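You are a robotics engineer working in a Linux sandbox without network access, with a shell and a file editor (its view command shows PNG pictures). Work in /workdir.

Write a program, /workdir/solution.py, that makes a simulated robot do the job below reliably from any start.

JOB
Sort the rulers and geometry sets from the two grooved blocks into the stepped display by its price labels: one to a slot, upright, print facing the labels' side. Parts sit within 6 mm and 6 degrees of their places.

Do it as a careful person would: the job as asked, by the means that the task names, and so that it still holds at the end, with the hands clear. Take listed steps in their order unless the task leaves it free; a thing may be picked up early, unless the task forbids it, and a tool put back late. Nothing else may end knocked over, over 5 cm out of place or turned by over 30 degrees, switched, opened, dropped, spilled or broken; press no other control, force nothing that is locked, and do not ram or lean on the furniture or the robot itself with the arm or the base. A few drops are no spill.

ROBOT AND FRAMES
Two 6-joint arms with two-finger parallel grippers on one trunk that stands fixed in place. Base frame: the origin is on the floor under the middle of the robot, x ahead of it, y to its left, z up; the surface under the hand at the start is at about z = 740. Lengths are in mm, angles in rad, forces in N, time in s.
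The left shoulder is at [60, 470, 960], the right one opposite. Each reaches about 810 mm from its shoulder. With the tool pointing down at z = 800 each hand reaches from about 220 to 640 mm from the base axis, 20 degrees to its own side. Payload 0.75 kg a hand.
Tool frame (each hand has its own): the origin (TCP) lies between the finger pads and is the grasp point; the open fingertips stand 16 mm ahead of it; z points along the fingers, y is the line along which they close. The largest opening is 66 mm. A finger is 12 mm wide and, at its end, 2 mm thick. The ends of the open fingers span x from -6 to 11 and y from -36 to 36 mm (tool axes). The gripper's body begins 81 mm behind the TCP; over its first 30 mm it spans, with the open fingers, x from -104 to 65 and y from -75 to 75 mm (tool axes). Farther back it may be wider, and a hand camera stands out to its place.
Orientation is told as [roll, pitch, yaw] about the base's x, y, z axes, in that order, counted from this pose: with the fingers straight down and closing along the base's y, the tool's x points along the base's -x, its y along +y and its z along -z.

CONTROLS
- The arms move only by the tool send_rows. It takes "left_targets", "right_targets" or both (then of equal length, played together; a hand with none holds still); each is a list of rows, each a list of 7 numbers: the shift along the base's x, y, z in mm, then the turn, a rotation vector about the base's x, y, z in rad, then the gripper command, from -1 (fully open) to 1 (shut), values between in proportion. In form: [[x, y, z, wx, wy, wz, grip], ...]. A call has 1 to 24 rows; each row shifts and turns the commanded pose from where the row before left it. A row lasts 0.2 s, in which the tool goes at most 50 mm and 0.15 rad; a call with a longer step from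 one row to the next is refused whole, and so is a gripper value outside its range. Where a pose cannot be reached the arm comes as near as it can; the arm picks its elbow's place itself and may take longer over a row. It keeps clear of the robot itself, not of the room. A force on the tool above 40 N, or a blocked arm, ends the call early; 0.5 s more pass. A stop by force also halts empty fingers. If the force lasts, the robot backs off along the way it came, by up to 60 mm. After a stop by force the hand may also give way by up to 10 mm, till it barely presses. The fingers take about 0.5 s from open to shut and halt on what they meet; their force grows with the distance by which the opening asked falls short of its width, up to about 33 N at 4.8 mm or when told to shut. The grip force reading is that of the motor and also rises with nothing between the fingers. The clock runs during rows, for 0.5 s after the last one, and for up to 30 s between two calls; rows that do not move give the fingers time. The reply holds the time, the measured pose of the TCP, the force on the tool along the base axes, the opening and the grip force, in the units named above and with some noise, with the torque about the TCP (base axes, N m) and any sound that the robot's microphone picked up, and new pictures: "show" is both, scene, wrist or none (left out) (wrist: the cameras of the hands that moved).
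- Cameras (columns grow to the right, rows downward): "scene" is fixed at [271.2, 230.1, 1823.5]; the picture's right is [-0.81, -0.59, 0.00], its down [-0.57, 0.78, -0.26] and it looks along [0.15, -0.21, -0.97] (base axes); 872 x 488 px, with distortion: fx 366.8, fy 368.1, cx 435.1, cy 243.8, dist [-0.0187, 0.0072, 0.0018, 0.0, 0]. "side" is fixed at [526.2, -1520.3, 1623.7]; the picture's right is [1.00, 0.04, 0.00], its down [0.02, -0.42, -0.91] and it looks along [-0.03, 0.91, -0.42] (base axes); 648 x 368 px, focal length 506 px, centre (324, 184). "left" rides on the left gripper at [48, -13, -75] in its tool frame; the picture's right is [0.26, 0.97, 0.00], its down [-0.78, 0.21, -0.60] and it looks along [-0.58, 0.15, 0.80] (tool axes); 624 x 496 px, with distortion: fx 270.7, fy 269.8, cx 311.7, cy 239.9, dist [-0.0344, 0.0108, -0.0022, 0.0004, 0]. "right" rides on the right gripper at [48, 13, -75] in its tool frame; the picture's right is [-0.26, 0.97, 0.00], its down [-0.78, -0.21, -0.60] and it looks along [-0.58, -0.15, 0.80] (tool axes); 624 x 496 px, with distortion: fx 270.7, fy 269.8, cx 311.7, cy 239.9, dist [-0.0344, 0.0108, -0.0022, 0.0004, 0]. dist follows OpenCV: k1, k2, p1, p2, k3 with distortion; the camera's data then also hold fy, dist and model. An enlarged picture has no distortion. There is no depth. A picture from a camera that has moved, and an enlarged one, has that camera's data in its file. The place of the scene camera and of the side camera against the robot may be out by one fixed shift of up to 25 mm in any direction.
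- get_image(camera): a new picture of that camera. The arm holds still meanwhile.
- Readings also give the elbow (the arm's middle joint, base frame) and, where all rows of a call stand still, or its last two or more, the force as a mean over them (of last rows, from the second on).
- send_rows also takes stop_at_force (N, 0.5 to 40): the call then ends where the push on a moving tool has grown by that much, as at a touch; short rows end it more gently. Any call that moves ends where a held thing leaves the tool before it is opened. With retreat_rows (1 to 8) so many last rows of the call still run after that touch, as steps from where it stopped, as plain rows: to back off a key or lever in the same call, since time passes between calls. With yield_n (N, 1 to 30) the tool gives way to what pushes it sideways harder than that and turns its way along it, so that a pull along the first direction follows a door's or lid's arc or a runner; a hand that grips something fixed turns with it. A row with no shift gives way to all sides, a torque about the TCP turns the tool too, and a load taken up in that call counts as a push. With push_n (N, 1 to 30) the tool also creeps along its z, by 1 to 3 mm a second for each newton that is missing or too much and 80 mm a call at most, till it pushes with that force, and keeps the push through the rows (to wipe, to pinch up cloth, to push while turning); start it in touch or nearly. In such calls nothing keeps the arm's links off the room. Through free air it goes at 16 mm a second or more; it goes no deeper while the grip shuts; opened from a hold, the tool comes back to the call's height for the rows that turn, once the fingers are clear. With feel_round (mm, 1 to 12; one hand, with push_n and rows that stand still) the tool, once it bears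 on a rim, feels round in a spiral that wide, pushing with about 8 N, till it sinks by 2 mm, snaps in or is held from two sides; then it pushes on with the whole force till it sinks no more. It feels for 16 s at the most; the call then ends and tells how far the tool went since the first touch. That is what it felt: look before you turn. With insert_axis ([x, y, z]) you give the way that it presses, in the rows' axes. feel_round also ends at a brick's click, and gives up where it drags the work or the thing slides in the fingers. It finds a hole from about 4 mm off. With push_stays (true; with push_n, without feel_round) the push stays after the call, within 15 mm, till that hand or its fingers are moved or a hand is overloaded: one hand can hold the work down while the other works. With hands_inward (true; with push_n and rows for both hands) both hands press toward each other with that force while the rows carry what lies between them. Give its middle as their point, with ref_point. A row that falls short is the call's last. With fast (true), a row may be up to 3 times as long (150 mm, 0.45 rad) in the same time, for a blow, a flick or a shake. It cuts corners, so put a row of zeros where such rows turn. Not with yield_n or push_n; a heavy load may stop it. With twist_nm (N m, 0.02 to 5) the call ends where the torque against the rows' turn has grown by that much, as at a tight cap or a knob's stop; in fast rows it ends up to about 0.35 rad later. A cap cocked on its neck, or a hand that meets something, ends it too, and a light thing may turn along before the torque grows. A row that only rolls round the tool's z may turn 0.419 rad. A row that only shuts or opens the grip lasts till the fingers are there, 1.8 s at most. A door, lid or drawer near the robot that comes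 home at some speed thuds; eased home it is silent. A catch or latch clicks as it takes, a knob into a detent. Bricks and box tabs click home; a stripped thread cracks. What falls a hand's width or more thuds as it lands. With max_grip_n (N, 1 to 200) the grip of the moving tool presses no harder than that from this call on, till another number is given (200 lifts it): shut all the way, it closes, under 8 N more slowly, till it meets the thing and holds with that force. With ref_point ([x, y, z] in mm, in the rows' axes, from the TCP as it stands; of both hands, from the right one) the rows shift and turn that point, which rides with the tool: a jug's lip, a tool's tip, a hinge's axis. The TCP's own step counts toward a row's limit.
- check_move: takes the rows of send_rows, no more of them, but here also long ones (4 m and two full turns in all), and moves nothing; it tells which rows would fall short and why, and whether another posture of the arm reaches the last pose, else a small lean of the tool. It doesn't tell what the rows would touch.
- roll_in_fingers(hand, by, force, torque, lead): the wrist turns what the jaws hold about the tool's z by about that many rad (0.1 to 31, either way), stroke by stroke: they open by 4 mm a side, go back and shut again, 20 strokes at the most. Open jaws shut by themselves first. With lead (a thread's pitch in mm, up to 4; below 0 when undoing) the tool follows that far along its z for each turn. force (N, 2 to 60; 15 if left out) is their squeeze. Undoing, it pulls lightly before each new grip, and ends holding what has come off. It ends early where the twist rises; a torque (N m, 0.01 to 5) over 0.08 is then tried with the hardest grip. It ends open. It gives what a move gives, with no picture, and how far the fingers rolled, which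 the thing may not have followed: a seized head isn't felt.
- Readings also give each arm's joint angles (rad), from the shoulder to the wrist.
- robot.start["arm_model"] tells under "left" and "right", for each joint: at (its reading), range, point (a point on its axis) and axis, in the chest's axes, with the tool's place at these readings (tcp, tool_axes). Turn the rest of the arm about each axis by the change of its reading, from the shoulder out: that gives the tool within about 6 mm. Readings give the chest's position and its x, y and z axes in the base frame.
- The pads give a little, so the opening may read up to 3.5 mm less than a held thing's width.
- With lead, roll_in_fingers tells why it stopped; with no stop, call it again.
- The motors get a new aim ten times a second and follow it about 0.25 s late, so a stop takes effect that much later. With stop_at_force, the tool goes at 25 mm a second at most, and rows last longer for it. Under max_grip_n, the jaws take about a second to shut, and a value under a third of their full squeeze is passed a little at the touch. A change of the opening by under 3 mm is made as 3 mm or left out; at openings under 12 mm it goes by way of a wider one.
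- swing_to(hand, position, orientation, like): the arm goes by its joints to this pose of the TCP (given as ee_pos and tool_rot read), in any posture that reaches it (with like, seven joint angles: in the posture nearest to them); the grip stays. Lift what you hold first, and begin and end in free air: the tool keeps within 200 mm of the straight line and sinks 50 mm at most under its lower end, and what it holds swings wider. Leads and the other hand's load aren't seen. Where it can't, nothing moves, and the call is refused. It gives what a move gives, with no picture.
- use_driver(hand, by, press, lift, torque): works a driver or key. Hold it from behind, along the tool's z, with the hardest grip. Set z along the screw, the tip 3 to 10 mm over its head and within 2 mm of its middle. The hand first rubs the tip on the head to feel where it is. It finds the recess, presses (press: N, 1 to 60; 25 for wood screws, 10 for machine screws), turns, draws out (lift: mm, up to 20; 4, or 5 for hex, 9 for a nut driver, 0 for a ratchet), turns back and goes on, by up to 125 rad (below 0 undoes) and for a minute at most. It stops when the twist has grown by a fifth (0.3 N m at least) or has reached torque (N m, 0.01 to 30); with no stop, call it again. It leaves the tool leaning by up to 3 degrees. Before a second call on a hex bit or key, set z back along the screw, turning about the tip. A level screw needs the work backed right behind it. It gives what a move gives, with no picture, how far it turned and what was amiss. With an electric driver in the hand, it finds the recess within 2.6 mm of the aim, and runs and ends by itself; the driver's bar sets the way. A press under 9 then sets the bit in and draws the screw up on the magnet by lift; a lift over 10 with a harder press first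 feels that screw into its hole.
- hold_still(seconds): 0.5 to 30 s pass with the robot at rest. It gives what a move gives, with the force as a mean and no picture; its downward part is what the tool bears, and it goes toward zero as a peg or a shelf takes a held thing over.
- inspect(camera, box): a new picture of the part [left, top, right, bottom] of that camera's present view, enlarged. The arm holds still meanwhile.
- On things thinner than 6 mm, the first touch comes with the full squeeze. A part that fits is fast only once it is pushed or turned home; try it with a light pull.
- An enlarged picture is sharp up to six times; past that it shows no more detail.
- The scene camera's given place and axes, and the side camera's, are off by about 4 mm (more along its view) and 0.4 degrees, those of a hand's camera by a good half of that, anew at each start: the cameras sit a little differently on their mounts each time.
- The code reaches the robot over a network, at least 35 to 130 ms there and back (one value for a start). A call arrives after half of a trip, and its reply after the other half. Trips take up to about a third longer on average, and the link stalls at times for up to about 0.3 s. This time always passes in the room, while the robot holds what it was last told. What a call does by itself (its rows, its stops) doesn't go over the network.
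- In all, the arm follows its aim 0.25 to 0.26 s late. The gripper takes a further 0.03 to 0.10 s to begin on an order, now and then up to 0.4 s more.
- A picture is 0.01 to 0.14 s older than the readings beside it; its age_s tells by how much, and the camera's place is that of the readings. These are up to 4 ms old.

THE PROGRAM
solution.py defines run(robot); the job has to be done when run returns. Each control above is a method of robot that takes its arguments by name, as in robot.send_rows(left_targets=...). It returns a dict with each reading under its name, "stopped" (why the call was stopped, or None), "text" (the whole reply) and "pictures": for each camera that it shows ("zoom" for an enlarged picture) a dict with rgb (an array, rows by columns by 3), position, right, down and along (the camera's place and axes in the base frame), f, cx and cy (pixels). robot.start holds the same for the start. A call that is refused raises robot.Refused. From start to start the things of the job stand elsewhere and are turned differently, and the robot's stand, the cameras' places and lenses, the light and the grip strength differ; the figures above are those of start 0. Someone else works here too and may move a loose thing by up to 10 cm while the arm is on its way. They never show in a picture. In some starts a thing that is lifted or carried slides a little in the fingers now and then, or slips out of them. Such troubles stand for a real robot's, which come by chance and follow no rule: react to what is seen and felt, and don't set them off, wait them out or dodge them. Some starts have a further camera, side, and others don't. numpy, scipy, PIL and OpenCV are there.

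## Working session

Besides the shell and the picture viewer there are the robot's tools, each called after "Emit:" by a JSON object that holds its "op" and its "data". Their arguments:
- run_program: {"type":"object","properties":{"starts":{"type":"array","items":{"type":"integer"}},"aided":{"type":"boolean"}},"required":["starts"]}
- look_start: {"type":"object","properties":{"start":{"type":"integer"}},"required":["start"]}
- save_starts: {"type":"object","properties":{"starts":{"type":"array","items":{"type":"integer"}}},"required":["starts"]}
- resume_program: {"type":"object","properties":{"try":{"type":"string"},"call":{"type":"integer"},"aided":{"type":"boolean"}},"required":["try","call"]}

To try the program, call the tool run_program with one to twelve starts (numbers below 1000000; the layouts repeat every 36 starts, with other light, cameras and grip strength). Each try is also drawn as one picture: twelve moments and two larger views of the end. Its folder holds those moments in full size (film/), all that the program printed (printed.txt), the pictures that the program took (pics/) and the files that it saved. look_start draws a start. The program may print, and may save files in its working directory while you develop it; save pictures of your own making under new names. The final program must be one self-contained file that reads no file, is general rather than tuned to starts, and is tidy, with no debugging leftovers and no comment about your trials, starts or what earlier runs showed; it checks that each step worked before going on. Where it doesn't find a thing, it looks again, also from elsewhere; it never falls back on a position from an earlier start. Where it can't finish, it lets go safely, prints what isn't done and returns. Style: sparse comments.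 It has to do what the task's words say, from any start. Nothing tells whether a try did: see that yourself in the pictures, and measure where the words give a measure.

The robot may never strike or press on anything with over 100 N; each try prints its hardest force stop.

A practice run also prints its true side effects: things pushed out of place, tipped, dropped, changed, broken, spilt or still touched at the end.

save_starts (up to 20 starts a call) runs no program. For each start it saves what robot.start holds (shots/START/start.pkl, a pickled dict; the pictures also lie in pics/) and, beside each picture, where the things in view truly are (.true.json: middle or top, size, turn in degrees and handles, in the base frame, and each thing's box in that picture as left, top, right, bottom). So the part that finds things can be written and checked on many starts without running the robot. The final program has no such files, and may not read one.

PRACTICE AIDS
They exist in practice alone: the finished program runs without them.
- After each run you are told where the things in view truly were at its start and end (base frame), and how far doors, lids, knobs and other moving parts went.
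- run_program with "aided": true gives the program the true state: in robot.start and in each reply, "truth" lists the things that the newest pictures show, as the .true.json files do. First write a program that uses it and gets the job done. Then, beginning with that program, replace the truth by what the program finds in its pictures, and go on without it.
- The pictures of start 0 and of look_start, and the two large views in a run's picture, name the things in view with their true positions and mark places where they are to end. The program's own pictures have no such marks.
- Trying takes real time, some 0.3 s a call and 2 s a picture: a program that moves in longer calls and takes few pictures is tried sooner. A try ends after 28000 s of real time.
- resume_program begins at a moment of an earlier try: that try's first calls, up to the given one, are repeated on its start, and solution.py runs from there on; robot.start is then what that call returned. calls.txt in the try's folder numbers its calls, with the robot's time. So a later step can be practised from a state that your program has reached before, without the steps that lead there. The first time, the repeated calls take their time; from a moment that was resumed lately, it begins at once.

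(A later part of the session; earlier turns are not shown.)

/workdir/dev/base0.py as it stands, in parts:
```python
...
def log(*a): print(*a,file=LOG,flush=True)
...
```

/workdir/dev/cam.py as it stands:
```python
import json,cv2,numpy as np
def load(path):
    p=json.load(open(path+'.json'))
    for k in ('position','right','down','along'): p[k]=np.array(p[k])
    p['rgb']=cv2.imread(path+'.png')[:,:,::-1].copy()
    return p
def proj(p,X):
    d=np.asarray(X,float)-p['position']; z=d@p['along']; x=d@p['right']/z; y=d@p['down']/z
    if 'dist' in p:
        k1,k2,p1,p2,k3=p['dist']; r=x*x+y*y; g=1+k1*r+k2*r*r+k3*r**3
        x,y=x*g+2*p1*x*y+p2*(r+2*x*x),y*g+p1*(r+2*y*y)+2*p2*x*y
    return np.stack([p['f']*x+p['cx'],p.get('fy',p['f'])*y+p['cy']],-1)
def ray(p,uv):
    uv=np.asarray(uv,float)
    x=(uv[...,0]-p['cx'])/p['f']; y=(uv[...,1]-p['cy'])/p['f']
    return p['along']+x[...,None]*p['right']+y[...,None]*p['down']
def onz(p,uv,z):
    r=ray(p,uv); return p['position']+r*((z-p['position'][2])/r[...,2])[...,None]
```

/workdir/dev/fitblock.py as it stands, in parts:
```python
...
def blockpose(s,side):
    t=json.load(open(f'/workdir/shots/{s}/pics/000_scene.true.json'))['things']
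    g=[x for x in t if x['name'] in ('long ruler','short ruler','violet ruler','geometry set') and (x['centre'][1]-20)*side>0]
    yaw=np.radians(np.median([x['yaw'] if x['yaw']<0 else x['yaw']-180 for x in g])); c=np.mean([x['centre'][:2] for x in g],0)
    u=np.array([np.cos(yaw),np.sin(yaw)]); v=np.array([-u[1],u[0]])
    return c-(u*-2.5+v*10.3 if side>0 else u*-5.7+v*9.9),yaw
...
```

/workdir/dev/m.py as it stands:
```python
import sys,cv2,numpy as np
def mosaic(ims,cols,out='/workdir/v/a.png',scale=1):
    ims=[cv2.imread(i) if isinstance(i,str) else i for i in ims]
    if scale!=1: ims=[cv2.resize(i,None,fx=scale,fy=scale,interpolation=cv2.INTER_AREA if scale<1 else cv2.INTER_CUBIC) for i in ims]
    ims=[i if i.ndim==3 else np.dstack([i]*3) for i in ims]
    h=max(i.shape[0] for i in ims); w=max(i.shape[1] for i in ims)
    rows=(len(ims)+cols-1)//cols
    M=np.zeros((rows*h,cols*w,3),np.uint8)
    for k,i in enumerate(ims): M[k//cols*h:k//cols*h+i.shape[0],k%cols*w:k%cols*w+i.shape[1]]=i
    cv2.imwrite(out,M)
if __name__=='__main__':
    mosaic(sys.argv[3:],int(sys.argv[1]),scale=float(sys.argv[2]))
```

```bash
cd /workdir/dev
cat > p1_geom.py <<'E'
"""Sorts rulers and geometry sets from two grooved blocks into the stepped display."""
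import itertools
from dataclasses import dataclass, field

import cv2
import numpy as np
from scipy.ndimage import gaussian_filter1d
from scipy.optimize import least_squares
from scipy.spatial.transform import Rotation

# ---------------------------------------------------------------- the things

TABLE = 740.0
UP = np.array([0.0, 0.0, 1.0])

# An item's frame: origin in the middle of its foot, z up, print toward -y.
SIZES = {'long ruler': (38, 3, 236), 'short ruler': (36, 3, 186),
         'violet ruler': (40, 3, 198), 'geometry set': (94, 4, 212)}

# The display's frame: origin under its middle, labels toward -y.
DISPLAY_HALF = (180.0, 84.0)
STEP_Y = (-63.0, -21.0, 21.0, 63.0)
STEP_Z = (52.0, 67.0, 82.0, 97.0)
COLUMNS = ((-140.0, 22.0, 4.0), (-64.0, 21.0, 4.0), (12.0, 23.0, 4.0), (116.0, 50.0, 4.7))
SLOTS = [(c, r) for c in range(4) for r in range(4) if r > 0 or c < 2]
SLOT_DEPTH = 36.0

BLOCK_HALF = (95.0, 100.0)
BLOCK_TOP = 45.0
GROOVE_Y = (-78.0, -26.0, 26.0, 78.0)
GROOVE_HALF = (87.0, 3.0)
GROOVE_DEPTH = 36.0

# ---------------------------------------------------------------- poses


def unit(v):
    v = np.asarray(v, float)
    return v / np.linalg.norm(v, axis=-1, keepdims=True)


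def about(axis, angle):
    angle = np.asarray(angle, float)
    i, j = (axis + 1) % 3, (axis + 2) % 3
    R = np.zeros(angle.shape + (3, 3))
    R[..., axis, axis] = 1
    R[..., i, i] = R[..., j, j] = np.cos(angle)
    R[..., j, i] = np.sin(angle)
    R[..., i, j] = -R[..., j, i]
    return R


def turn(vector):
    return Rotation.from_rotvec(vector).as_matrix()


def turn_vector(R):
    return Rotation.from_matrix(R).as_rotvec()


def pose(p=(0, 0, 0), R=np.eye(3)):
    p, R = np.asarray(p, float), np.asarray(R, float)
    T = np.zeros(np.broadcast_shapes(p.shape[:-1], R.shape[:-2]) + (4, 4))
    T[..., :3, :3], T[..., :3, 3], T[..., 3, 3] = R, p, 1
    return T


def inverse(T):
    R = np.swapaxes(T[..., :3, :3], -1, -2)
    return pose(-(R @ T[..., :3, 3:])[..., 0], R)


def apply(T, points):
    points = np.asarray(points, float)
    shift = T[..., :3, 3] if points.ndim == 1 else T[..., None, :3, 3]
    return points @ np.swapaxes(T[..., :3, :3], -1, -2) + shift


def shifted(T, shift):
    return pose(T[..., :3, 3] + shift, T[..., :3, :3])


def nudged(T, x):
    return T @ pose(x[:3], turn(x[3:6]))


def on_table(x, y, yaw):
    return pose([x, y, TABLE], about(2, yaw))


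def yaw_of(T):
    return np.arctan2(T[1, 0], T[0, 0])


def gap(A, B):
    return np.linalg.norm(A[:3, 3] - B[:3, 3]), np.linalg.norm(turn_vector(A[:3, :3] @ B[:3, :3].T))


def between(A, B, fractions):
    f = np.asarray(fractions, float)[:, None]
    R = turn(f * turn_vector(B[:3, :3] @ A[:3, :3].T)) @ A[:3, :3]
    return pose(A[:3, 3] + f * (B[:3, 3] - A[:3, 3]), R)


def slot_mouth(slot):
    return np.array([COLUMNS[slot[0]][0], STEP_Y[slot[1]], STEP_Z[slot[1]]])


# ---------------------------------------------------------------- the arms

HANDS = ('left', 'right')
SIDE = {'left': 1.0, 'right': -1.0}
OTHER = {'left': 'right', 'right': 'left'}
TOOL_DOWN = np.diag([-1.0, 1.0, -1.0])
UPPER_ARM = np.array([60.0, 0.0, 300.0])
FOREARM, HAND_LENGTH = 300.0, 199.7
# The wrist always stays bent the same way, so that each pose has one posture.
LOW = np.array([-1.75, -1.3, 0.25, -2.95, 0.22, -2.95])
HIGH = np.array([1.75, 1.18, 2.75, 2.95, 2.1, 2.95])


def shoulder(hand):
    return np.array([60.0, 470.0 * SIDE[hand], 960.0])


def links(hand, q):
    s = -SIDE[hand]
    upper = about(2, s * q[..., 0]) @ about(1, q[..., 1])
    fore = upper @ about(1, q[..., 2])
    tool = fore @ about(2, s * q[..., 3]) @ about(1, q[..., 4]) @ about(2, s * q[..., 5])
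    elbow = shoulder(hand) + upper @ UPPER_ARM
    wrist = elbow + FOREARM * fore[..., 2]
    return elbow, wrist, pose(wrist + HAND_LENGTH * tool[..., 2], tool)


def forward(hand, q):
    return links(hand, np.asarray(q, float))[2]


def posture(hand, T):
    """Joint angles for tool poses, and whether they lie within the limits."""
    s, upper = -SIDE[hand], np.linalg.norm(UPPER_ARM)
    w = T[..., :3, 3] - HAND_LENGTH * T[..., :3, 2] - shoulder(hand)
    azimuth, d = np.arctan2(w[..., 1], w[..., 0]), np.linalg.norm(w, axis=-1)
    crook = np.arctan2(UPPER_ARM[0], UPPER_ARM[2])
    bend = np.arccos(np.clip((d * d - upper ** 2 - FOREARM ** 2) / (2 * upper * FOREARM), -1, 1))
    lean = (np.arctan2(np.hypot(w[..., 0], w[..., 1]), w[..., 2]) - crook
            - np.arctan2(FOREARM * np.sin(bend), upper + FOREARM * np.cos(bend)))
    M = np.swapaxes(about(2, azimuth) @ about(1, lean + bend + crook), -1, -2) @ T[..., :3, :3]
    q = np.stack([s * azimuth, lean, bend + crook, s * np.arctan2(M[..., 1, 2], M[..., 0, 2]),
                  np.arccos(np.clip(M[..., 2, 2], -1, 1)), s * np.arctan2(M[..., 2, 1], -M[..., 2, 0])], -1)
    return q, ((q >= LOW) & (q <= HIGH)).all(-1)


def stretch(hand, T):
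    return np.linalg.norm(T[..., :3, 3] - HAND_LENGTH * T[..., :3, 2] - shoulder(hand), axis=-1)


def camera_mount(hand):
    s = SIDE[hand]
    u, _, v = np.linalg.svd(np.array([[0.26 * s, 0.97, 0], [-0.78, 0.21 * s, -0.6], [-0.58, 0.15 * s, 0.8]]).T)
    return pose([48, -13 * s, -75], u @ v)


# ---------------------------------------------------------------- bodies, as balls (x, y, z, radius) and boxes

FINGER = np.array([[2, 0.5, 12, 4.5], [-3, 3, 2, 5], [6, 3, 2, 5], [-6, 5.5, -10, 7], [9, 5.5, -10, 7],
                   [-9, 10, -24, 9], [13, 10, -24, 9], [-13, 14, -40, 11], [1, 14, -40, 11], [15, 14, -40, 11],
                   [-15, 16, -58, 12], [0, 16, -58, 12], [14, 16, -58, 12]], float)
GRIPPER = np.array([[2, y, -88, 22] for y in (-58, -35, -12, 12, 35, 58)]
                   + [[-12, 0, -115, 28], [0, 0, -150, 34], [0, 0, -195, 38], [-50, 0, -122, 16],
                      [-95, 0, -114, 28], [-78, 0, -122, 28], [30, 0, -86, 14]], float)


def body_balls(hand):
    return np.vstack([GRIPPER, [[49, -13 * SIDE[hand], -78, 15]]])


def hand_balls(hand, opening):
    finger = FINGER + [0, opening / 2, 0, 0]
    return np.vstack([finger, finger * [1, -1, 1, 1], body_balls(hand)])


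def item_balls(kind, T):
    width, thick, height = SIZES[kind]
    x, z = np.meshgrid(np.linspace(2 - width / 2, width / 2 - 2, 2 + width // 40),
                       np.linspace(2, height - 2, 12))
    return np.c_[apply(T, np.c_[x.ravel(), np.zeros(x.size), z.ravel()]), np.full(x.size, thick / 2 + 0.5)]


def arm_balls(hand, q, carried):
    """Centres (poses x balls x 3) and radii of an arm with the balls that ride on its tool."""
    elbow, wrist, T = links(hand, np.atleast_2d(q))
    f = np.linspace(0, 0.85, 6)[:, None]
    fore = elbow[:, None] + f * (wrist - elbow)[:, None]
    upper = shoulder(hand) + f[::2] * (elbow - shoulder(hand))[:, None]
    return (np.concatenate([apply(T, carried[:, :3]), fore, upper], 1),
            np.r_[carried[:, 3], np.full(6, 38.0), np.full(3, 62.0)])


def box(T, centre, half):
    return T @ pose(centre), np.asarray(half, float)


def item_box(kind, T, grow=0.0):
    size = np.array(SIZES[kind], float)
    return box(T, [0, 0, size[2] / 2], size / 2 + [0, grow, 0])


def display_boxes(T):
    return [box(T, [0, y, z / 2], [DISPLAY_HALF[0], 21, z / 2]) for y, z in zip(STEP_Y, STEP_Z)]


def block_box(T):
    return box(T, [0, 0, BLOCK_TOP / 2], [*BLOCK_HALF, BLOCK_TOP / 2])


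def box_gaps(centres, radii, boxes):
    """Least distance from each set of balls to each box (poses x boxes)."""
    into = inverse(np.array([b[0] for b in boxes])).astype(np.float32)
    half = np.array([b[1] for b in boxes], np.float32)
    n, m = centres.shape[:2]
    flat = centres.reshape(-1, 3).astype(np.float32)
    over = [np.abs(flat @ into[:, k, :3].T + into[:, k, 3]) - half[:, k] for k in range(3)]
    d = np.sqrt(sum(np.maximum(o, 0) ** 2 for o in over))
    return (d.reshape(n, m, -1) - radii[None, :, None].astype(np.float32)).min(1)


def ball_gaps(centres, radii, others, other_radii):
    a, b = centres.astype(np.float32), others.astype(np.float32)
    square = (a * a).sum(-1)[..., None] + (b * b).sum(-1)[..., None, :] - 2 * a @ np.swapaxes(b, -1, -2)
    return (np.sqrt(np.maximum(square, 0)) - radii[:, None] - other_radii).min((-1, -2))


class Space:
    """What one arm, with its load, has to keep clear of."""

    def __init__(self, hand, carried, boxes, other=None):
        self.hand, self.carried, self.boxes, self.other = hand, carried, boxes, other

    def clearance(self, q):
        centres, radii = arm_balls(self.hand, q, self.carried)
        clear = box_gaps(centres[:, :-3], radii[:-3], self.boxes).min(1)
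        if self.other is not None:
            clear = np.minimum(clear, ball_gaps(centres, radii, *self.other) - 8)
        n = len(self.carried)
        ahead = self.carried[:, 2] > -140
        own = ball_gaps(centres[:, :n][:, ahead], radii[:n][ahead], centres[:, n:], radii[n:])
        return np.where(own < 0, own, np.minimum(clear, own + 25))

    def clearance_at(self, T):
        q, ok = posture(self.hand, T.reshape(-1, 4, 4))
        clear = np.full(len(q), -100.0)
        if ok.any():
            clear[ok] = self.clearance(q[ok])
        return clear


# ---------------------------------------------------------------- paths

LEVER = np.array([550.0, 550.0, 450.0, 300.0, 350.0, 220.0])


def joint_line(a, b, spacing):
    n = int(np.ceil(np.linalg.norm((b - a) * LEVER) / spacing)) + 1
    return np.linspace(a, b, max(n, 2))


def free_path(space, start, goal, margin, rng, tries=700):
    """Corners of a path in joint space, by two trees that grow toward each other."""
    def run(a, b):
        line = joint_line(a, b, 22)
        blocked = np.flatnonzero(space.clearance(line[1:]) < margin)
        return (b, True) if not len(blocked) else (line[max(blocked[0] - 1, 0)], False)

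    def grow(tree, target, limit):
        nodes, parents = tree
        far = np.linalg.norm((np.array(nodes) - target) * LEVER, axis=1)
        k = int(far.argmin())
        q, whole = run(nodes[k], nodes[k] + (target - nodes[k]) * min(1, limit / max(far[k], 1e-6)))
        if not whole and np.linalg.norm((q - nodes[k]) * LEVER) < 20:
            return None, False
        nodes.append(q)
        parents.append(k)
        return q, whole

    def branch(tree):
        k, out = len(tree[0]) - 1, []
        while k >= 0:
            out.append(tree[0][k])
            k = tree[1][k]
        return out

    if run(start, goal)[1]:
        return [start, goal]
    trees = [([start], [-1]), ([goal], [-1])]
    for k in range(tries):
        a, b = trees[k % 2], trees[1 - k % 2]
        near = (start, goal, (start + goal) / 2)[rng.integers(3)]
        target = np.clip(near + rng.normal(size=6) * rng.uniform(60, 450) / LEVER, LOW, HIGH)
        q, _ = grow(a, target, 450)
        if q is not None and grow(b, q, np.inf)[1]:
            path = branch(trees[0])[::-1] + branch(trees[1])[1:]
            break
    else:
        return None
    for _ in range(30):
        if len(path) < 3:
            break
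        i, j = np.sort(rng.choice(len(path) - 1, 2, replace=False))
        a = path[i] + (path[i + 1] - path[i]) * rng.choice([0, rng.random()])
        b = path[j + 1] + (path[j] - path[j + 1]) * rng.choice([0, rng.random()])
        if run(a, b)[1]:
            path = path[:i + 1] + [a, b] + path[j + 1:]
            path = [q for k, q in enumerate(path) if k == 0 or np.abs(q - path[k - 1]).max() > 1e-6]
    return path


def way_out(space, q, margin, rng):
    """Postures that lead from a tight place to one with the given margin."""
    path, clear = [q], space.clearance(q)[0]
    floor = min(clear - 1.5, 0.6 * margin)
    while clear < margin + 1 and len(path) < 60:
        T = forward(space.hand, path[-1])
        ways = unit(np.vstack([UP, -T[:3, 2], unit(rng.normal(size=(40, 3))) + 0.2 * UP]))
        steps = np.arange(1, 11) * 7.0
        poses = shifted(T, ways[:, None] * steps[:, None])
        qs, _ = posture(space.hand, poses)
        c = space.clearance_at(poses).reshape(len(ways), -1)
        c[np.abs(np.diff(qs, axis=1, prepend=np.broadcast_to(path[-1], (len(ways), 1, 6)))).max(-1) > 0.3] = -100
        open_so_far = np.minimum.accumulate(c, axis=1) >= floor
        gain = np.where(open_so_far, np.minimum(c, margin + 2) - 0.03 * steps, -100)
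        i, j = np.unravel_index(gain.argmax(), gain.shape)
        if gain[i, j] == -100 or c[i, j] < clear + 0.3:
            break
        path.extend(qs[i, :j + 1])
        clear = c[i, j]
    return path, clear


def route(space, start, goal, rng, margin=28.0):
    """Dense postures from start to goal, or None."""
    for wanted in (margin, 0.7 * margin, 0.5 * margin):
        (head, a), (tail, b) = way_out(space, start, wanted, rng), way_out(space, goal, wanted, rng)
        middle = free_path(space, head[-1], tail[-1], min(wanted, a - 0.5, b - 0.5), rng)
        if middle is not None and min(a, b) > 4:
            corners = head[:-1] + middle + tail[-2::-1]
            return np.vstack([start] + [joint_line(p, q, 8)[1:] for p, q in zip(corners, corners[1:])])
    return None


E
cat > t3.py <<'E'
from p1_geom import *
import time
rng=np.random.default_rng(0)
q=rng.uniform(LOW,HIGH,(1000,6))
for h in HANDS:
    q2,ok=posture(h,forward(h,q)); print((np.abs(q2-q).max(1)<1e-6).mean())
print(forward('left',[0.737, 0.248, 1.459, 0.0, 1.45, 0.735]).round(3))
boxes=display_boxes(on_table(500,0,-1.5))+[item_box('long ruler',on_table(400+i*10,300-40*i,1)) for i in range(16)]
sp=Space('left',np.vstack([hand_balls('left',3),item_balls('long ruler',pose([0,0,220],TOOL_DOWN))]),boxes,[a[0] if a.ndim==3 else a for a in arm_balls('right',q[0],hand_balls('right',66))])
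for n in (1,30,300):
    t=time.time()
    for i in range(20): sp.clearance(q[:n])
    print(n,(time.time()-t)/20)
E
python3 t3.py
```

```text
0.819
0.819
[[-1.00000e+00  2.00000e-03 -1.10000e-02  3.75410e+02]
 [ 2.00000e-03  1.00000e+00  1.00000e-02  1.83733e+02]
 [ 1.10000e-02  1.00000e-02 -1.00000e+00  9.95682e+02]
 [ 0.00000e+00  0.00000e+00  0.00000e+00  1.00000e+00]]
1 0.0002842426300048828
30 0.002253413200378418
300 0.02325679063796997
```

```bash
cd /workdir/dev; cat > p2_vision.py <<'E'
# ---------------------------------------------------------------- pictures


class View:
    """A picture with its camera; T may be corrected, `given` stays as reported."""

    def __init__(self, picture, balls=None):
        self.rgb = np.asarray(picture['rgb'], np.float32)
        self.given = pose(picture['position'], Rotation.from_matrix(
            np.array([picture['right'], picture['down'], picture['along']]).T).as_matrix())
        self.T = self.given
        self.f = np.array([picture['f'], picture.get('fy', picture['f'])])
        self.centre = np.array([picture['cx'], picture['cy']])
        self.dist = picture.get('dist')
        self.size = np.array(self.rgb.shape[1::-1])
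        self.balls = balls
        self.grey = self.rgb.mean(2)
        self.wood = np.maximum(self.rgb[..., 0] - 0.7 * self.rgb[..., 2], 0)

    @property
    def eye(self):
        return self.T[:3, 3]

    def project(self, points, T=None):
        T = self.T if T is None else T
        c = (np.asarray(points, float) - T[:3, 3]) @ T[:3, :3]
        p = np.clip(c[..., :2] / np.maximum(c[..., 2:], 1.0), -3, 3)
        if self.dist is not None:
            k1, k2, p1, p2, _ = self.dist
            x, y = p[..., 0], p[..., 1]
            r = x * x + y * y
            p = p * (1 + k1 * r + k2 * r * r)[..., None] + np.stack(
                [2 * p1 * x * y + p2 * (r + 2 * x * x), p1 * (r + 2 * y * y) + 2 * p2 * x * y], -1)
        return p * self.f + self.centre

    def scale(self, points):
        """Pixels to the millimetre at these points."""
        return self.f[0] / np.maximum((points - self.eye) @ self.T[:3, 2], 20)

    def inside(self, pixels, rim=3):
        return ((pixels >= rim) & (pixels <= self.size - 1 - rim)).all(-1)

    def sees(self, points, boxes=()):
        seen = self.inside(self.project(points)) & ~hidden_by_boxes(self.eye, points, boxes)
        return seen if self.balls is None else seen & ~hidden_by_balls(self.eye, points, *self.balls)

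    def flat(self, image, T, xs, ys):
        """The plane z = 0 of the frame T as a picture, and where it was in view."""
        x, y = np.meshgrid(xs, ys)
        pixels = self.project(apply(T, np.dstack([x, y, 0 * x])))
        return sample(image, pixels), self.inside(pixels, 0)


def sample(image, pixels):
    p = pixels.astype(np.float32).reshape(-1, pixels.shape[-2], 2)
    out = [cv2.remap(image, p[k:k + 30000], None, cv2.INTER_LINEAR, borderMode=cv2.BORDER_REPLICATE)
           for k in range(0, len(p), 30000)]
    return np.concatenate(out).reshape(pixels.shape[:-1] + image.shape[2:])


def blur(image, sigma):
    return cv2.GaussianBlur(image, (0, 0), sigma)


def hidden_by_boxes(eye, points, boxes):
    hidden = np.zeros(len(points), bool)
    for T, half in boxes:
        into = inverse(T)
        a = apply(into, eye)
        d = apply(into, points) - a + 1e-9
        t0, t1 = (-half - a) / d, (half - a) / d
        enter, leave = np.minimum(t0, t1).max(1), np.maximum(t0, t1).min(1)
        hidden |= (enter < leave) & (leave > 0) & (enter < 1 - 3 / np.linalg.norm(d, axis=1))
    return hidden


def hidden_by_balls(eye, points, centres, radii):
    d, c = points - eye, centres - eye
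    length = np.linalg.norm(d, axis=1)[:, None]
    along = np.clip((d / length) @ c.T, 0, length)
    away = (c * c).sum(1)
    miss = away - 2 * along * ((d / length) @ c.T) + along ** 2
    return ((miss < radii ** 2) & (away > (radii + 3) ** 2)).any(1)


# ---------------------------------------------------------------- the display and the blocks


def edge_points(a, b, bright, face, spacing):
    """Rows of: point, way to the brighter side, way along, a face that has to be in view."""
    a, b = np.array(a, float), np.array(b, float)
    n = max(2, int(np.linalg.norm(b - a) / spacing))
    return [[*(a + (b - a) * (k + 0.5) / n), *bright, *unit(b - a), *face] for k in range(n)]


def opening_points(x, y, z, length, width, spacing):
    rows = []
    for s in (-1, 1):
        rows += edge_points([x - length + 2, y + s * width, z], [x + length - 2, y + s * width, z],
                            [0, s, 0], UP, spacing)
        rows += edge_points([x + s * length, y - width / 2, z], [x + s * length, y + width / 2, z],
                            [s, 0, 0], UP, width / 3.1)
    return rows


def display_edges():
    (length, depth), rows = DISPLAY_HALF, []
    for slot in SLOTS:
        rows += opening_points(*slot_mouth(slot), *COLUMNS[slot[0]][1:], 7)
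    for y, z in zip(STEP_Y, STEP_Z):
        for s in (-1, 1):
            rows += edge_points([s * length, y - 17, z], [s * length, y + 17, z], [-s, 0, 0], UP, 8)
        rows += edge_points([-length, y - 21, z], [length, y - 21, z], [0, 1, 0], UP if y < -50 else [0, -1, 0], 24)
    return np.array(rows + edge_points([-length, depth, z], [length, depth, z], [0, -1, 0], UP, 16))


def block_edges():
    (a, b), rows = BLOCK_HALF, []
    for y in GROOVE_Y:
        rows += opening_points(0, y, BLOCK_TOP, *GROOVE_HALF, 9)
    for s in (-1, 1):
        rows += edge_points([-a, s * b, BLOCK_TOP], [a, s * b, BLOCK_TOP], [0, -s, 0], [0, -s, 0], 8)
        rows += edge_points([s * a, -b, BLOCK_TOP], [s * a, b, BLOCK_TOP], [-s, 0, 0], [-s, 0, 0], 8)
        rows += edge_points([-a, s * b, 0], [a, s * b, 0], UP, [0, s, 0], 16)
        rows += edge_points([s * a, -b, 0], [s * a, b, 0], UP, [s, 0, 0], 16)
    return np.array(rows)


EDGES = {'display': display_edges(), 'block': block_edges()}


def solid_boxes(shape, T):
    return display_boxes(T) if shape == 'display' else [block_box(T)]


def visible_edges(view, shape, T, boxes=()):
    rows = EDGES[shape]
    points = apply(T, rows[:, :3])
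    bright, along, face = (rows[:, k:k + 3] @ T[:3, :3].T for k in (3, 6, 9))
    seen = (((view.eye - points) * face).sum(1) > 0) & view.sees(points, [*solid_boxes(shape, T), *boxes])
    return points[seen], bright[seen], along[seen]


def edge_image(view, shape):
    return view.grey if shape == 'display' else view.wood


def contrast(view, shape, points, bright, shifts, rolls=(0.0,)):
    """How well the edges fit when shifted (in the room) and rolled about the line of sight."""
    middle = points.mean(0)
    image = np.log(blur(edge_image(view, shape), max(0.7, view.scale(middle))) + 12)
    moves = view.project(middle + shifts) - view.project(middle)
    scores = []
    for roll in rolls:
        R = turn(unit(middle - view.eye) * roll)
        light, dark = (sample(image, view.project((points + s * bright - middle) @ R.T + middle) + moves[:, None])
                       for s in (3, -3))
        scores.append(np.clip(light - dark, -0.5, 0.5).mean(1))
    return np.array(scores)


def grid(reach, step, a, b):
    s = np.arange(-reach, reach + step / 2, step)
    return (s[:, None, None] * a + s[None, :, None] * b).reshape(-1, 3)


def find_edges(view, shape, points, bright, along, reach):
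    at = view.project(points)
    tangent = unit(view.project(points + along) - at + 1e-9)
    normal = tangent[:, ::-1] * [1, -1]
    normal *= np.sign(((view.project(points + bright) - at) * normal).sum(1))[:, None]
    span = np.maximum(reach * view.scale(points), 2.0)
    t = np.linspace(-1, 1, 33)
    pixels = at[:, None] + (span[:, None] * t)[..., None] * normal[:, None]
    image = blur(edge_image(view, shape), 0.7)
    profile = sum(sample(image, pixels + k * tangent[:, None]) for k in (-1, 0, 1)) / 3
    slope = gaussian_filter1d(profile, 1.5, axis=1, order=1, mode='nearest') * 16 / span[:, None]
    k = np.clip((slope * (1 - 0.35 * t * t)).argmax(1), 1, len(t) - 2)
    a, b, c = (slope[np.arange(len(k)), k + j] for j in (-1, 0, 1))
    offset = (t[k] + np.clip(0.5 * (a - c) / np.minimum(a - 2 * b + c, -1e-6), -1, 1) / 16) * span
    good = (b > 1.5 + 0.025 * profile.max(1)) & (np.abs(t[k]) < 0.9) & view.inside(pixels, 1).all(1)
    return at + offset[:, None] * normal, normal, good


def robust_fit(residuals, x, spread, scale, rounds=4):
    """Gauss-Newton with Cauchy weights and a prior about zero; gives x and its covariance."""
    prior = np.diag(1 / np.asarray(spread, float) ** 2)
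    for _ in range(rounds):
        r = residuals(x)
        J = np.stack([(residuals(x + d) - r) / d.sum() for d in np.diag(np.asarray(spread) * 1e-4)], 1)
        w = 1 / (scale ** 2 + r ** 2)
        H = J.T @ (J * w[:, None]) + prior
        x = x - np.linalg.solve(H, J.T @ (w * r) + prior @ x)
    return x, np.linalg.inv(H)


def fit_edges(view, shape, T, placing, x, spread, boxes=(), reaches=(4, 2.5, 2, 2)):
    """Fits x, where placing(x) moves the thing as the camera sees it; gives x, covariance, share and count."""
    for reach in reaches:
        now = placing(x) @ T
        points, bright, along = visible_edges(view, shape, now, boxes)
        if len(points) < 25:
            return x, None, 0.0, 0
        found, normal, good = find_edges(view, shape, points, bright, along, reach)
        before = apply(inverse(placing(x)), points)[good]
        scale = view.scale(points)[good]

        def residuals(y):
            return ((view.project(apply(placing(y), before)) - found[good]) * normal[good]).sum(1) / scale

        x, covariance = robust_fit(residuals, x, spread, reach / 4, 3)
    count = int((np.abs(residuals(x)) < np.maximum(0.7, 0.6 / scale)).sum())
    return x, covariance, count / len(points), count


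def locate_camera(view, shape, T, reach=30.0, boxes=()):
    """Corrects view.T by a thing whose pose is known; gives the covariance of the correction, or None."""
    points, bright, _ = visible_edges(view, shape, T, boxes)
    if len(points) < 40:
        return None
    middle, start = points.mean(0), view.T
    sight = unit(middle - view.eye)
    across = unit(np.cross(sight, start[:3, 1]))
    shifts = grid(reach, 2.0, across, np.cross(sight, across))
    rolls = np.arange(-2, 3) * 0.03 * min(1.0, reach / 25)
    keep = slice(None, None, 1 + len(points) // 220)
    score = contrast(view, shape, points[keep], bright[keep], shifts, rolls)
    score -= 0.02 * (shifts ** 2).sum(1) / reach ** 2
    r, s = np.unravel_index(score.argmax(), score.shape)
    swing = turn(np.cross(sight, shifts[s]) / np.linalg.norm(middle - view.eye)) @ turn(sight * rolls[r])
    first = np.r_[0, 0, 0, turn_vector(start[:3, :3].T @ swing.T @ start[:3, :3])]
    x, covariance, share, count = fit_edges(view, shape, T, lambda y: start @ inverse(nudged(start, y)), first,
                                            [5, 5, 5, 0.04, 0.04, 0.04], boxes)
    view.share = share, count
    if share < (0.45 if shape == 'display' else 0.3) or count < 35:
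        return None
    view.T = nudged(start, x)
    return covariance


def locate_thing(view, shape, T, reach=12.0, boxes=(), lift=1.0):
    """Corrects the pose of a thing on the table; gives it with the count and the share of edges that fit."""
    points, bright, _ = visible_edges(view, shape, T, boxes)
    if len(points) < 40:
        return T, 0, 0.0
    shifts, rolls = grid(reach, 2.0, *np.eye(3)[:2]), np.arange(-2, 3) * 0.025
    keep = slice(None, None, 1 + len(points) // 220)
    score = contrast(view, shape, points[keep], bright[keep], shifts, rolls)
    r, s = np.unravel_index(score.argmax(), score.shape)
    middle = points.mean(0)

    def placing(y):
        return pose(middle + y[:3], about(2, y[3])) @ pose(-middle)

    x, _, share, count = fit_edges(view, shape, T, placing, np.r_[shifts[s, :2], 0, -rolls[r]],
                                   [30, 30, lift, 0.2], boxes)
    return placing(x) @ T, count, share


TABLE_X, TABLE_Y = np.arange(150.0, 900, 2), np.arange(-640.0, 760, 2)


def search_display(view, lift=1.0):
    """Looks for the display anywhere on the table, by its dark slots."""
    level = TABLE + np.mean(STEP_Z)
    image, seen = view.flat(view.grey, pose([0, 0, level]), TABLE_X, TABLE_Y)
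    closed = cv2.morphologyEx(blur(image, 0.6), cv2.MORPH_CLOSE, np.ones((7, 7), np.uint8))
    dark = (image < 0.65 * closed) & (closed > 0.45 * np.percentile(closed[seen], 99)) & seen
    guesses = []
    for outline in cv2.findContours(dark.astype(np.uint8), cv2.RETR_LIST, cv2.CHAIN_APPROX_NONE)[0]:
        (u, v), sides, angle = cv2.minAreaRect(outline)
        if not (14 < max(sides) < 56 and min(sides) < 7):
            continue
        yaw = np.radians(angle) + (sides[0] < sides[1]) * np.pi / 2
        ray = np.array([TABLE_X[0] + 2 * u, TABLE_Y[0] + 2 * v, level]) - view.eye
        for slot, flip in itertools.product(SLOTS, (0, np.pi)):
            if abs(max(sides) - COLUMNS[slot[0]][1]) < 9:
                mouth = slot_mouth(slot)
                centre = view.eye + ray * (TABLE + mouth[2] - view.eye[2]) / ray[2] - about(2, yaw + flip) @ mouth
                guesses.append(on_table(*centre[:2], yaw + flip))
    if not guesses:
        return None
    spots = np.array([slot_mouth(s) + [k * COLUMNS[s[0]][1], 0, 0] for s in SLOTS for k in (-0.6, 0, 0.6)])
    pixels = np.round((apply(np.array(guesses), spots) - view.eye)
                      * ((level - view.eye[2]) / (TABLE + spots[:, 2:] - view.eye[2])) + view.eye)[..., :2]
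    votes = sample(blur(dark.astype(np.float32), 1.5), (pixels - [TABLE_X[0], TABLE_Y[0]]) / 2).sum(1)
    fits = [locate_thing(view, 'display', guesses[k], 6, lift=lift) for k in np.argsort(-votes)[:6]]
    T, count, share = max(fits, key=lambda f: f[1])
    return T if count > 90 and share > 0.55 else None


def search_blocks(view, lift=1.0):
    """Looks for the wooden blocks anywhere on the table; the better fits come first."""
    image, seen = view.flat(view.rgb, pose([0, 0, TABLE + BLOCK_TOP]), TABLE_X[::2], TABLE_Y[::2])
    wood = np.clip((image[..., 0] - image[..., 2]) / (image[..., 0] + 25) * 5 - 0.4, 0, 1) * seen
    wood = cv2.copyMakeBorder(wood.astype(np.float32), 40, 40, 40, 40, cv2.BORDER_REPLICATE)
    x, y = np.meshgrid(*[np.arange(-160.0, 161, 4)] * 2)
    yaws, maps = np.radians(np.arange(0, 90, 4)), []
    for yaw in yaws:
        out = np.maximum(np.abs(x * np.cos(yaw) + y * np.sin(yaw)), np.abs(y * np.cos(yaw) - x * np.sin(yaw)))
        pattern = (out < 97) / (out < 97).sum() - 0.8 * ((out > 108) & (out < 125)) / ((out > 108) & (out < 125)).sum()
        maps.append(cv2.matchTemplate(wood, pattern.astype(np.float32), cv2.TM_CCORR))
    maps, found = np.array(maps), []
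    for _ in range(4):
        k, v, u = np.unravel_index(maps.argmax(), maps.shape)
        if maps[k, v, u] < 0.15:
            break
        fits = [locate_thing(view, 'block', on_table(TABLE_X[2 * u], TABLE_Y[2 * v], yaws[k] + extra), 30, lift=lift)
                for extra in (-0.1, 0, 0.1, np.pi / 2 - 0.1, np.pi / 2, np.pi / 2 + 0.1)]
        T, count, share = max(fits, key=lambda f: f[1])
        if count > 50 and share > 0.35:
            found.append((count, T))
        maps[:, max(v - 42, 0):v + 42, max(u - 42, 0):u + 42] = -1
    return [T for _, T in sorted(found, key=lambda f: -f[0])]


E
cat > lib.py <<'E'
import glob,os,json,pickle,time,sys
_src=''.join(open(f).read() for f in sorted(glob.glob('/workdir/dev/p[0-9]_*.py')))
open('/tmp/all_src.py','w').write(_src)
exec(compile(_src,'/tmp/all_src.py','exec'))
from m import mosaic
from cam import load
np.set_printoptions(suppress=True,precision=2,linewidth=160)
def truth(s): return json.load(open(f'/workdir/shots/{s}/pics/000_scene.true.json'))['things']
def true_display(s):
    D=[t for t in truth(s) if t['name']=='stepped display'][0]; return on_table(*D['centre'][:2],np.radians(D['yaw']))
def true_blocks(s):
    from fitblock import blockpose
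    return [on_table(*c,y) for c,y in (blockpose(s,1),blockpose(s,-1))]
def true_item(x):
    R=about(2,np.radians(x['yaw']))@about(0,np.radians(x['tilt']-90))
    return pose(np.array(x['centre'])-R[:,2]*SIZES[x['name']][2]/2,R)
def true_items(s): return [(x['name'],true_item(x)) for x in truth(s) if x['name'] in SIZES]
E
cat > t4.py <<'E'
from lib import *
for s in range(26):
    st=pickle.load(open(f'/workdir/shots/{s}/start.pkl','rb'))
    bs=[arm_balls(h,np.delete(st[h+'_joint angles'],2),hand_balls(h,66)) for h in HANDS]
    v=View(st['pictures']['scene'],(np.vstack([b[0][0] for b in bs]),np.concatenate([b[1] for b in bs])+10))
    t=time.time(); D=search_display(v,15); t1=time.time(); B=search_blocks(v,15); t2=time.time()
    D0=true_display(s)
    o=f'{s} {t1-t:.1f} {t2-t1:.1f} '
    if D is not None: o+=f'D {(D-D0)[:3,3].round()} {np.degrees(gap(D,D0)[1]):.1f} {locate_thing(v,"display",D)[2]:.2f}'
    for b in B:
        b0=min(true_blocks(s),key=lambda x:gap(x,b)[0]); o+=f' | {(b-b0)[:3,3].round()} {(np.degrees(yaw_of(b)-yaw_of(b0))+90)%180-90:.1f} {locate_thing(v,"block",b)[2]:.2f}'
    print(o)
E
python3 t4.py
```

```text
0 0.3 1.2 D [  8. -22.   8.] 0.0 1.00 | [  7. -24.   7.] 0.2 0.81 | [  9. -19.  17.] 0.2 0.57
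1 0.2 1.3 D [12. 15.  2.] 0.4 0.99 | [14. 14.  3.] -0.2 0.67 | [13. 14. -3.] -0.5 0.67
2 0.3 1.3 D [-9.  4. 11.] 0.6 0.97 | [-6.  3. 11.] -0.7 0.72 | [-9.  4.  6.] -0.9 0.62
3 0.3 1.1 D [-19.  11.  12.] 0.0 0.94 | [-18.  11.  12.] 0.1 0.68 | [-18.  16.   0.] 0.0 0.56
4 0.3 1.3 D [  4. -16.  11.] 0.5 0.99 | [  5. -17.  10.] -0.1 0.69 | [  4. -17.  11.] 0.3 0.63
5 0.3 1.2 D [ 3. 17. 11.] 0.5 0.92 | [ 3. 17.  6.] -0.5 0.69 | [ 3. 17. 11.] 0.0 0.74
6 0.2 1.0 D [-7. -8.  8.] 0.2 1.00 | [ -7. -10.   9.] -0.1 0.76 | [ -7. -10.   7.] 0.1 0.72
7 0.2 0.9 D [-4. 14.  9.] 0.1 0.94 | [-6. 13.  7.] -0.5 0.75 | [-3. 13. 14.] -0.0 0.83
8 0.2 0.8 D [ 6. 15.  9.] 0.5 0.99 | [ 5. 14.  8.] -0.0 0.70 | [ 7. 13. 11.] -0.0 0.73
9 0.2 0.8 D [ -5. -17.  11.] 0.3 0.98 | [ -5. -17.  11.] 0.0 0.69 | [ -4. -17.  10.] -0.3 0.75
10 0.2 0.8 D [-9. 11.  6.] 0.8 1.00 | [-11.  10.   5.] 0.2 0.75
11 0.2 0.6 D [-11.  -3.   6.] 0.2 0.99 | [-10.  -3.   2.] 0.3 0.71 | [-14.  -6.  13.] 0.4 0.77
12 0.1 1.0 D [  1. -23.  15.] 0.4 0.98 | [  2. -23.  16.] -0.2 0.74 | [  1. -23.  16.] -0.2 0.66
13 0.2 0.9 D [ -9. -20.  17.] 0.4 0.98 | [ -8. -21.  14.] 0.5 0.71 | [ 39. -48.   7.] -0.6 0.37
14 0.2 0.9 D [-8. 19. 10.] 0.3 0.99 | [-8. 19. 12.] -0.2 0.82 | [-8. 18.  3.] -0.2 0.76
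15 0.2 0.9 D [18.  7.  9.] 0.2 0.93 | [18.  7. 11.] -0.0 0.73 | [18.  7. 10.] -0.1 0.67
16 0.1 0.9 D [-14.  -1.   8.] 0.3 0.93 | [-15.  -1.  11.] 0.2 0.73 | [-12.  -1.   8.] 0.2 0.44
17 0.2 0.8 D [-17.   7.   6.] 0.8 0.94 | [-19.   8.  12.] -0.6 0.69 | [-16.   6.   8.] -0.9 0.91
18 0.2 0.9 D [-25.  -7.   9.] 0.4 0.99 | [-26.  -7.  12.] -0.4 0.65 | [-24.  -7.   6.] -0.4 0.80
19 0.2 1.0 D [14. 10.  4.] 0.1 0.95 | [14. 10.  6.] 0.3 0.76 | [15. 10.  5.] -0.1 0.77
20 0.2 1.0 D [-17. -27.   2.] 0.5 0.99 | [-17. -26.   5.] -0.8 0.63 | [-16. -28.   2.] -0.1 0.70
21 0.2 0.9 D [ 5. 14. 13.] 0.2 0.99 | [ 6. 13. 12.] 0.5 0.67 | [ 5. 17.  5.] 0.3 0.57
22 0.2 1.0 D [ 8. 16.  9.] 0.6 0.99 | [ 7. 15.  7.] 1.1 0.68 | [12. 15. 10.] -0.0 0.71
23 0.2 0.9 D [-17.  14.   8.] 0.1 0.96 | [-16.  14.   8.] 0.1 0.67 | [-19.  14.   9.] -0.3 0.68
24 0.2 0.9 D [  9. -75.   8.] 0.4 0.56 | [6. 0. 8.] 0.0 0.71 | [11. -1. 11.] -0.3 0.70
25 0.2 1.0 D [  7. -15.   5.] 0.2 0.99 | [  8. -16.   5.] -0.3 0.78 | [  6. -16.   6.] 0.0 0.74
```

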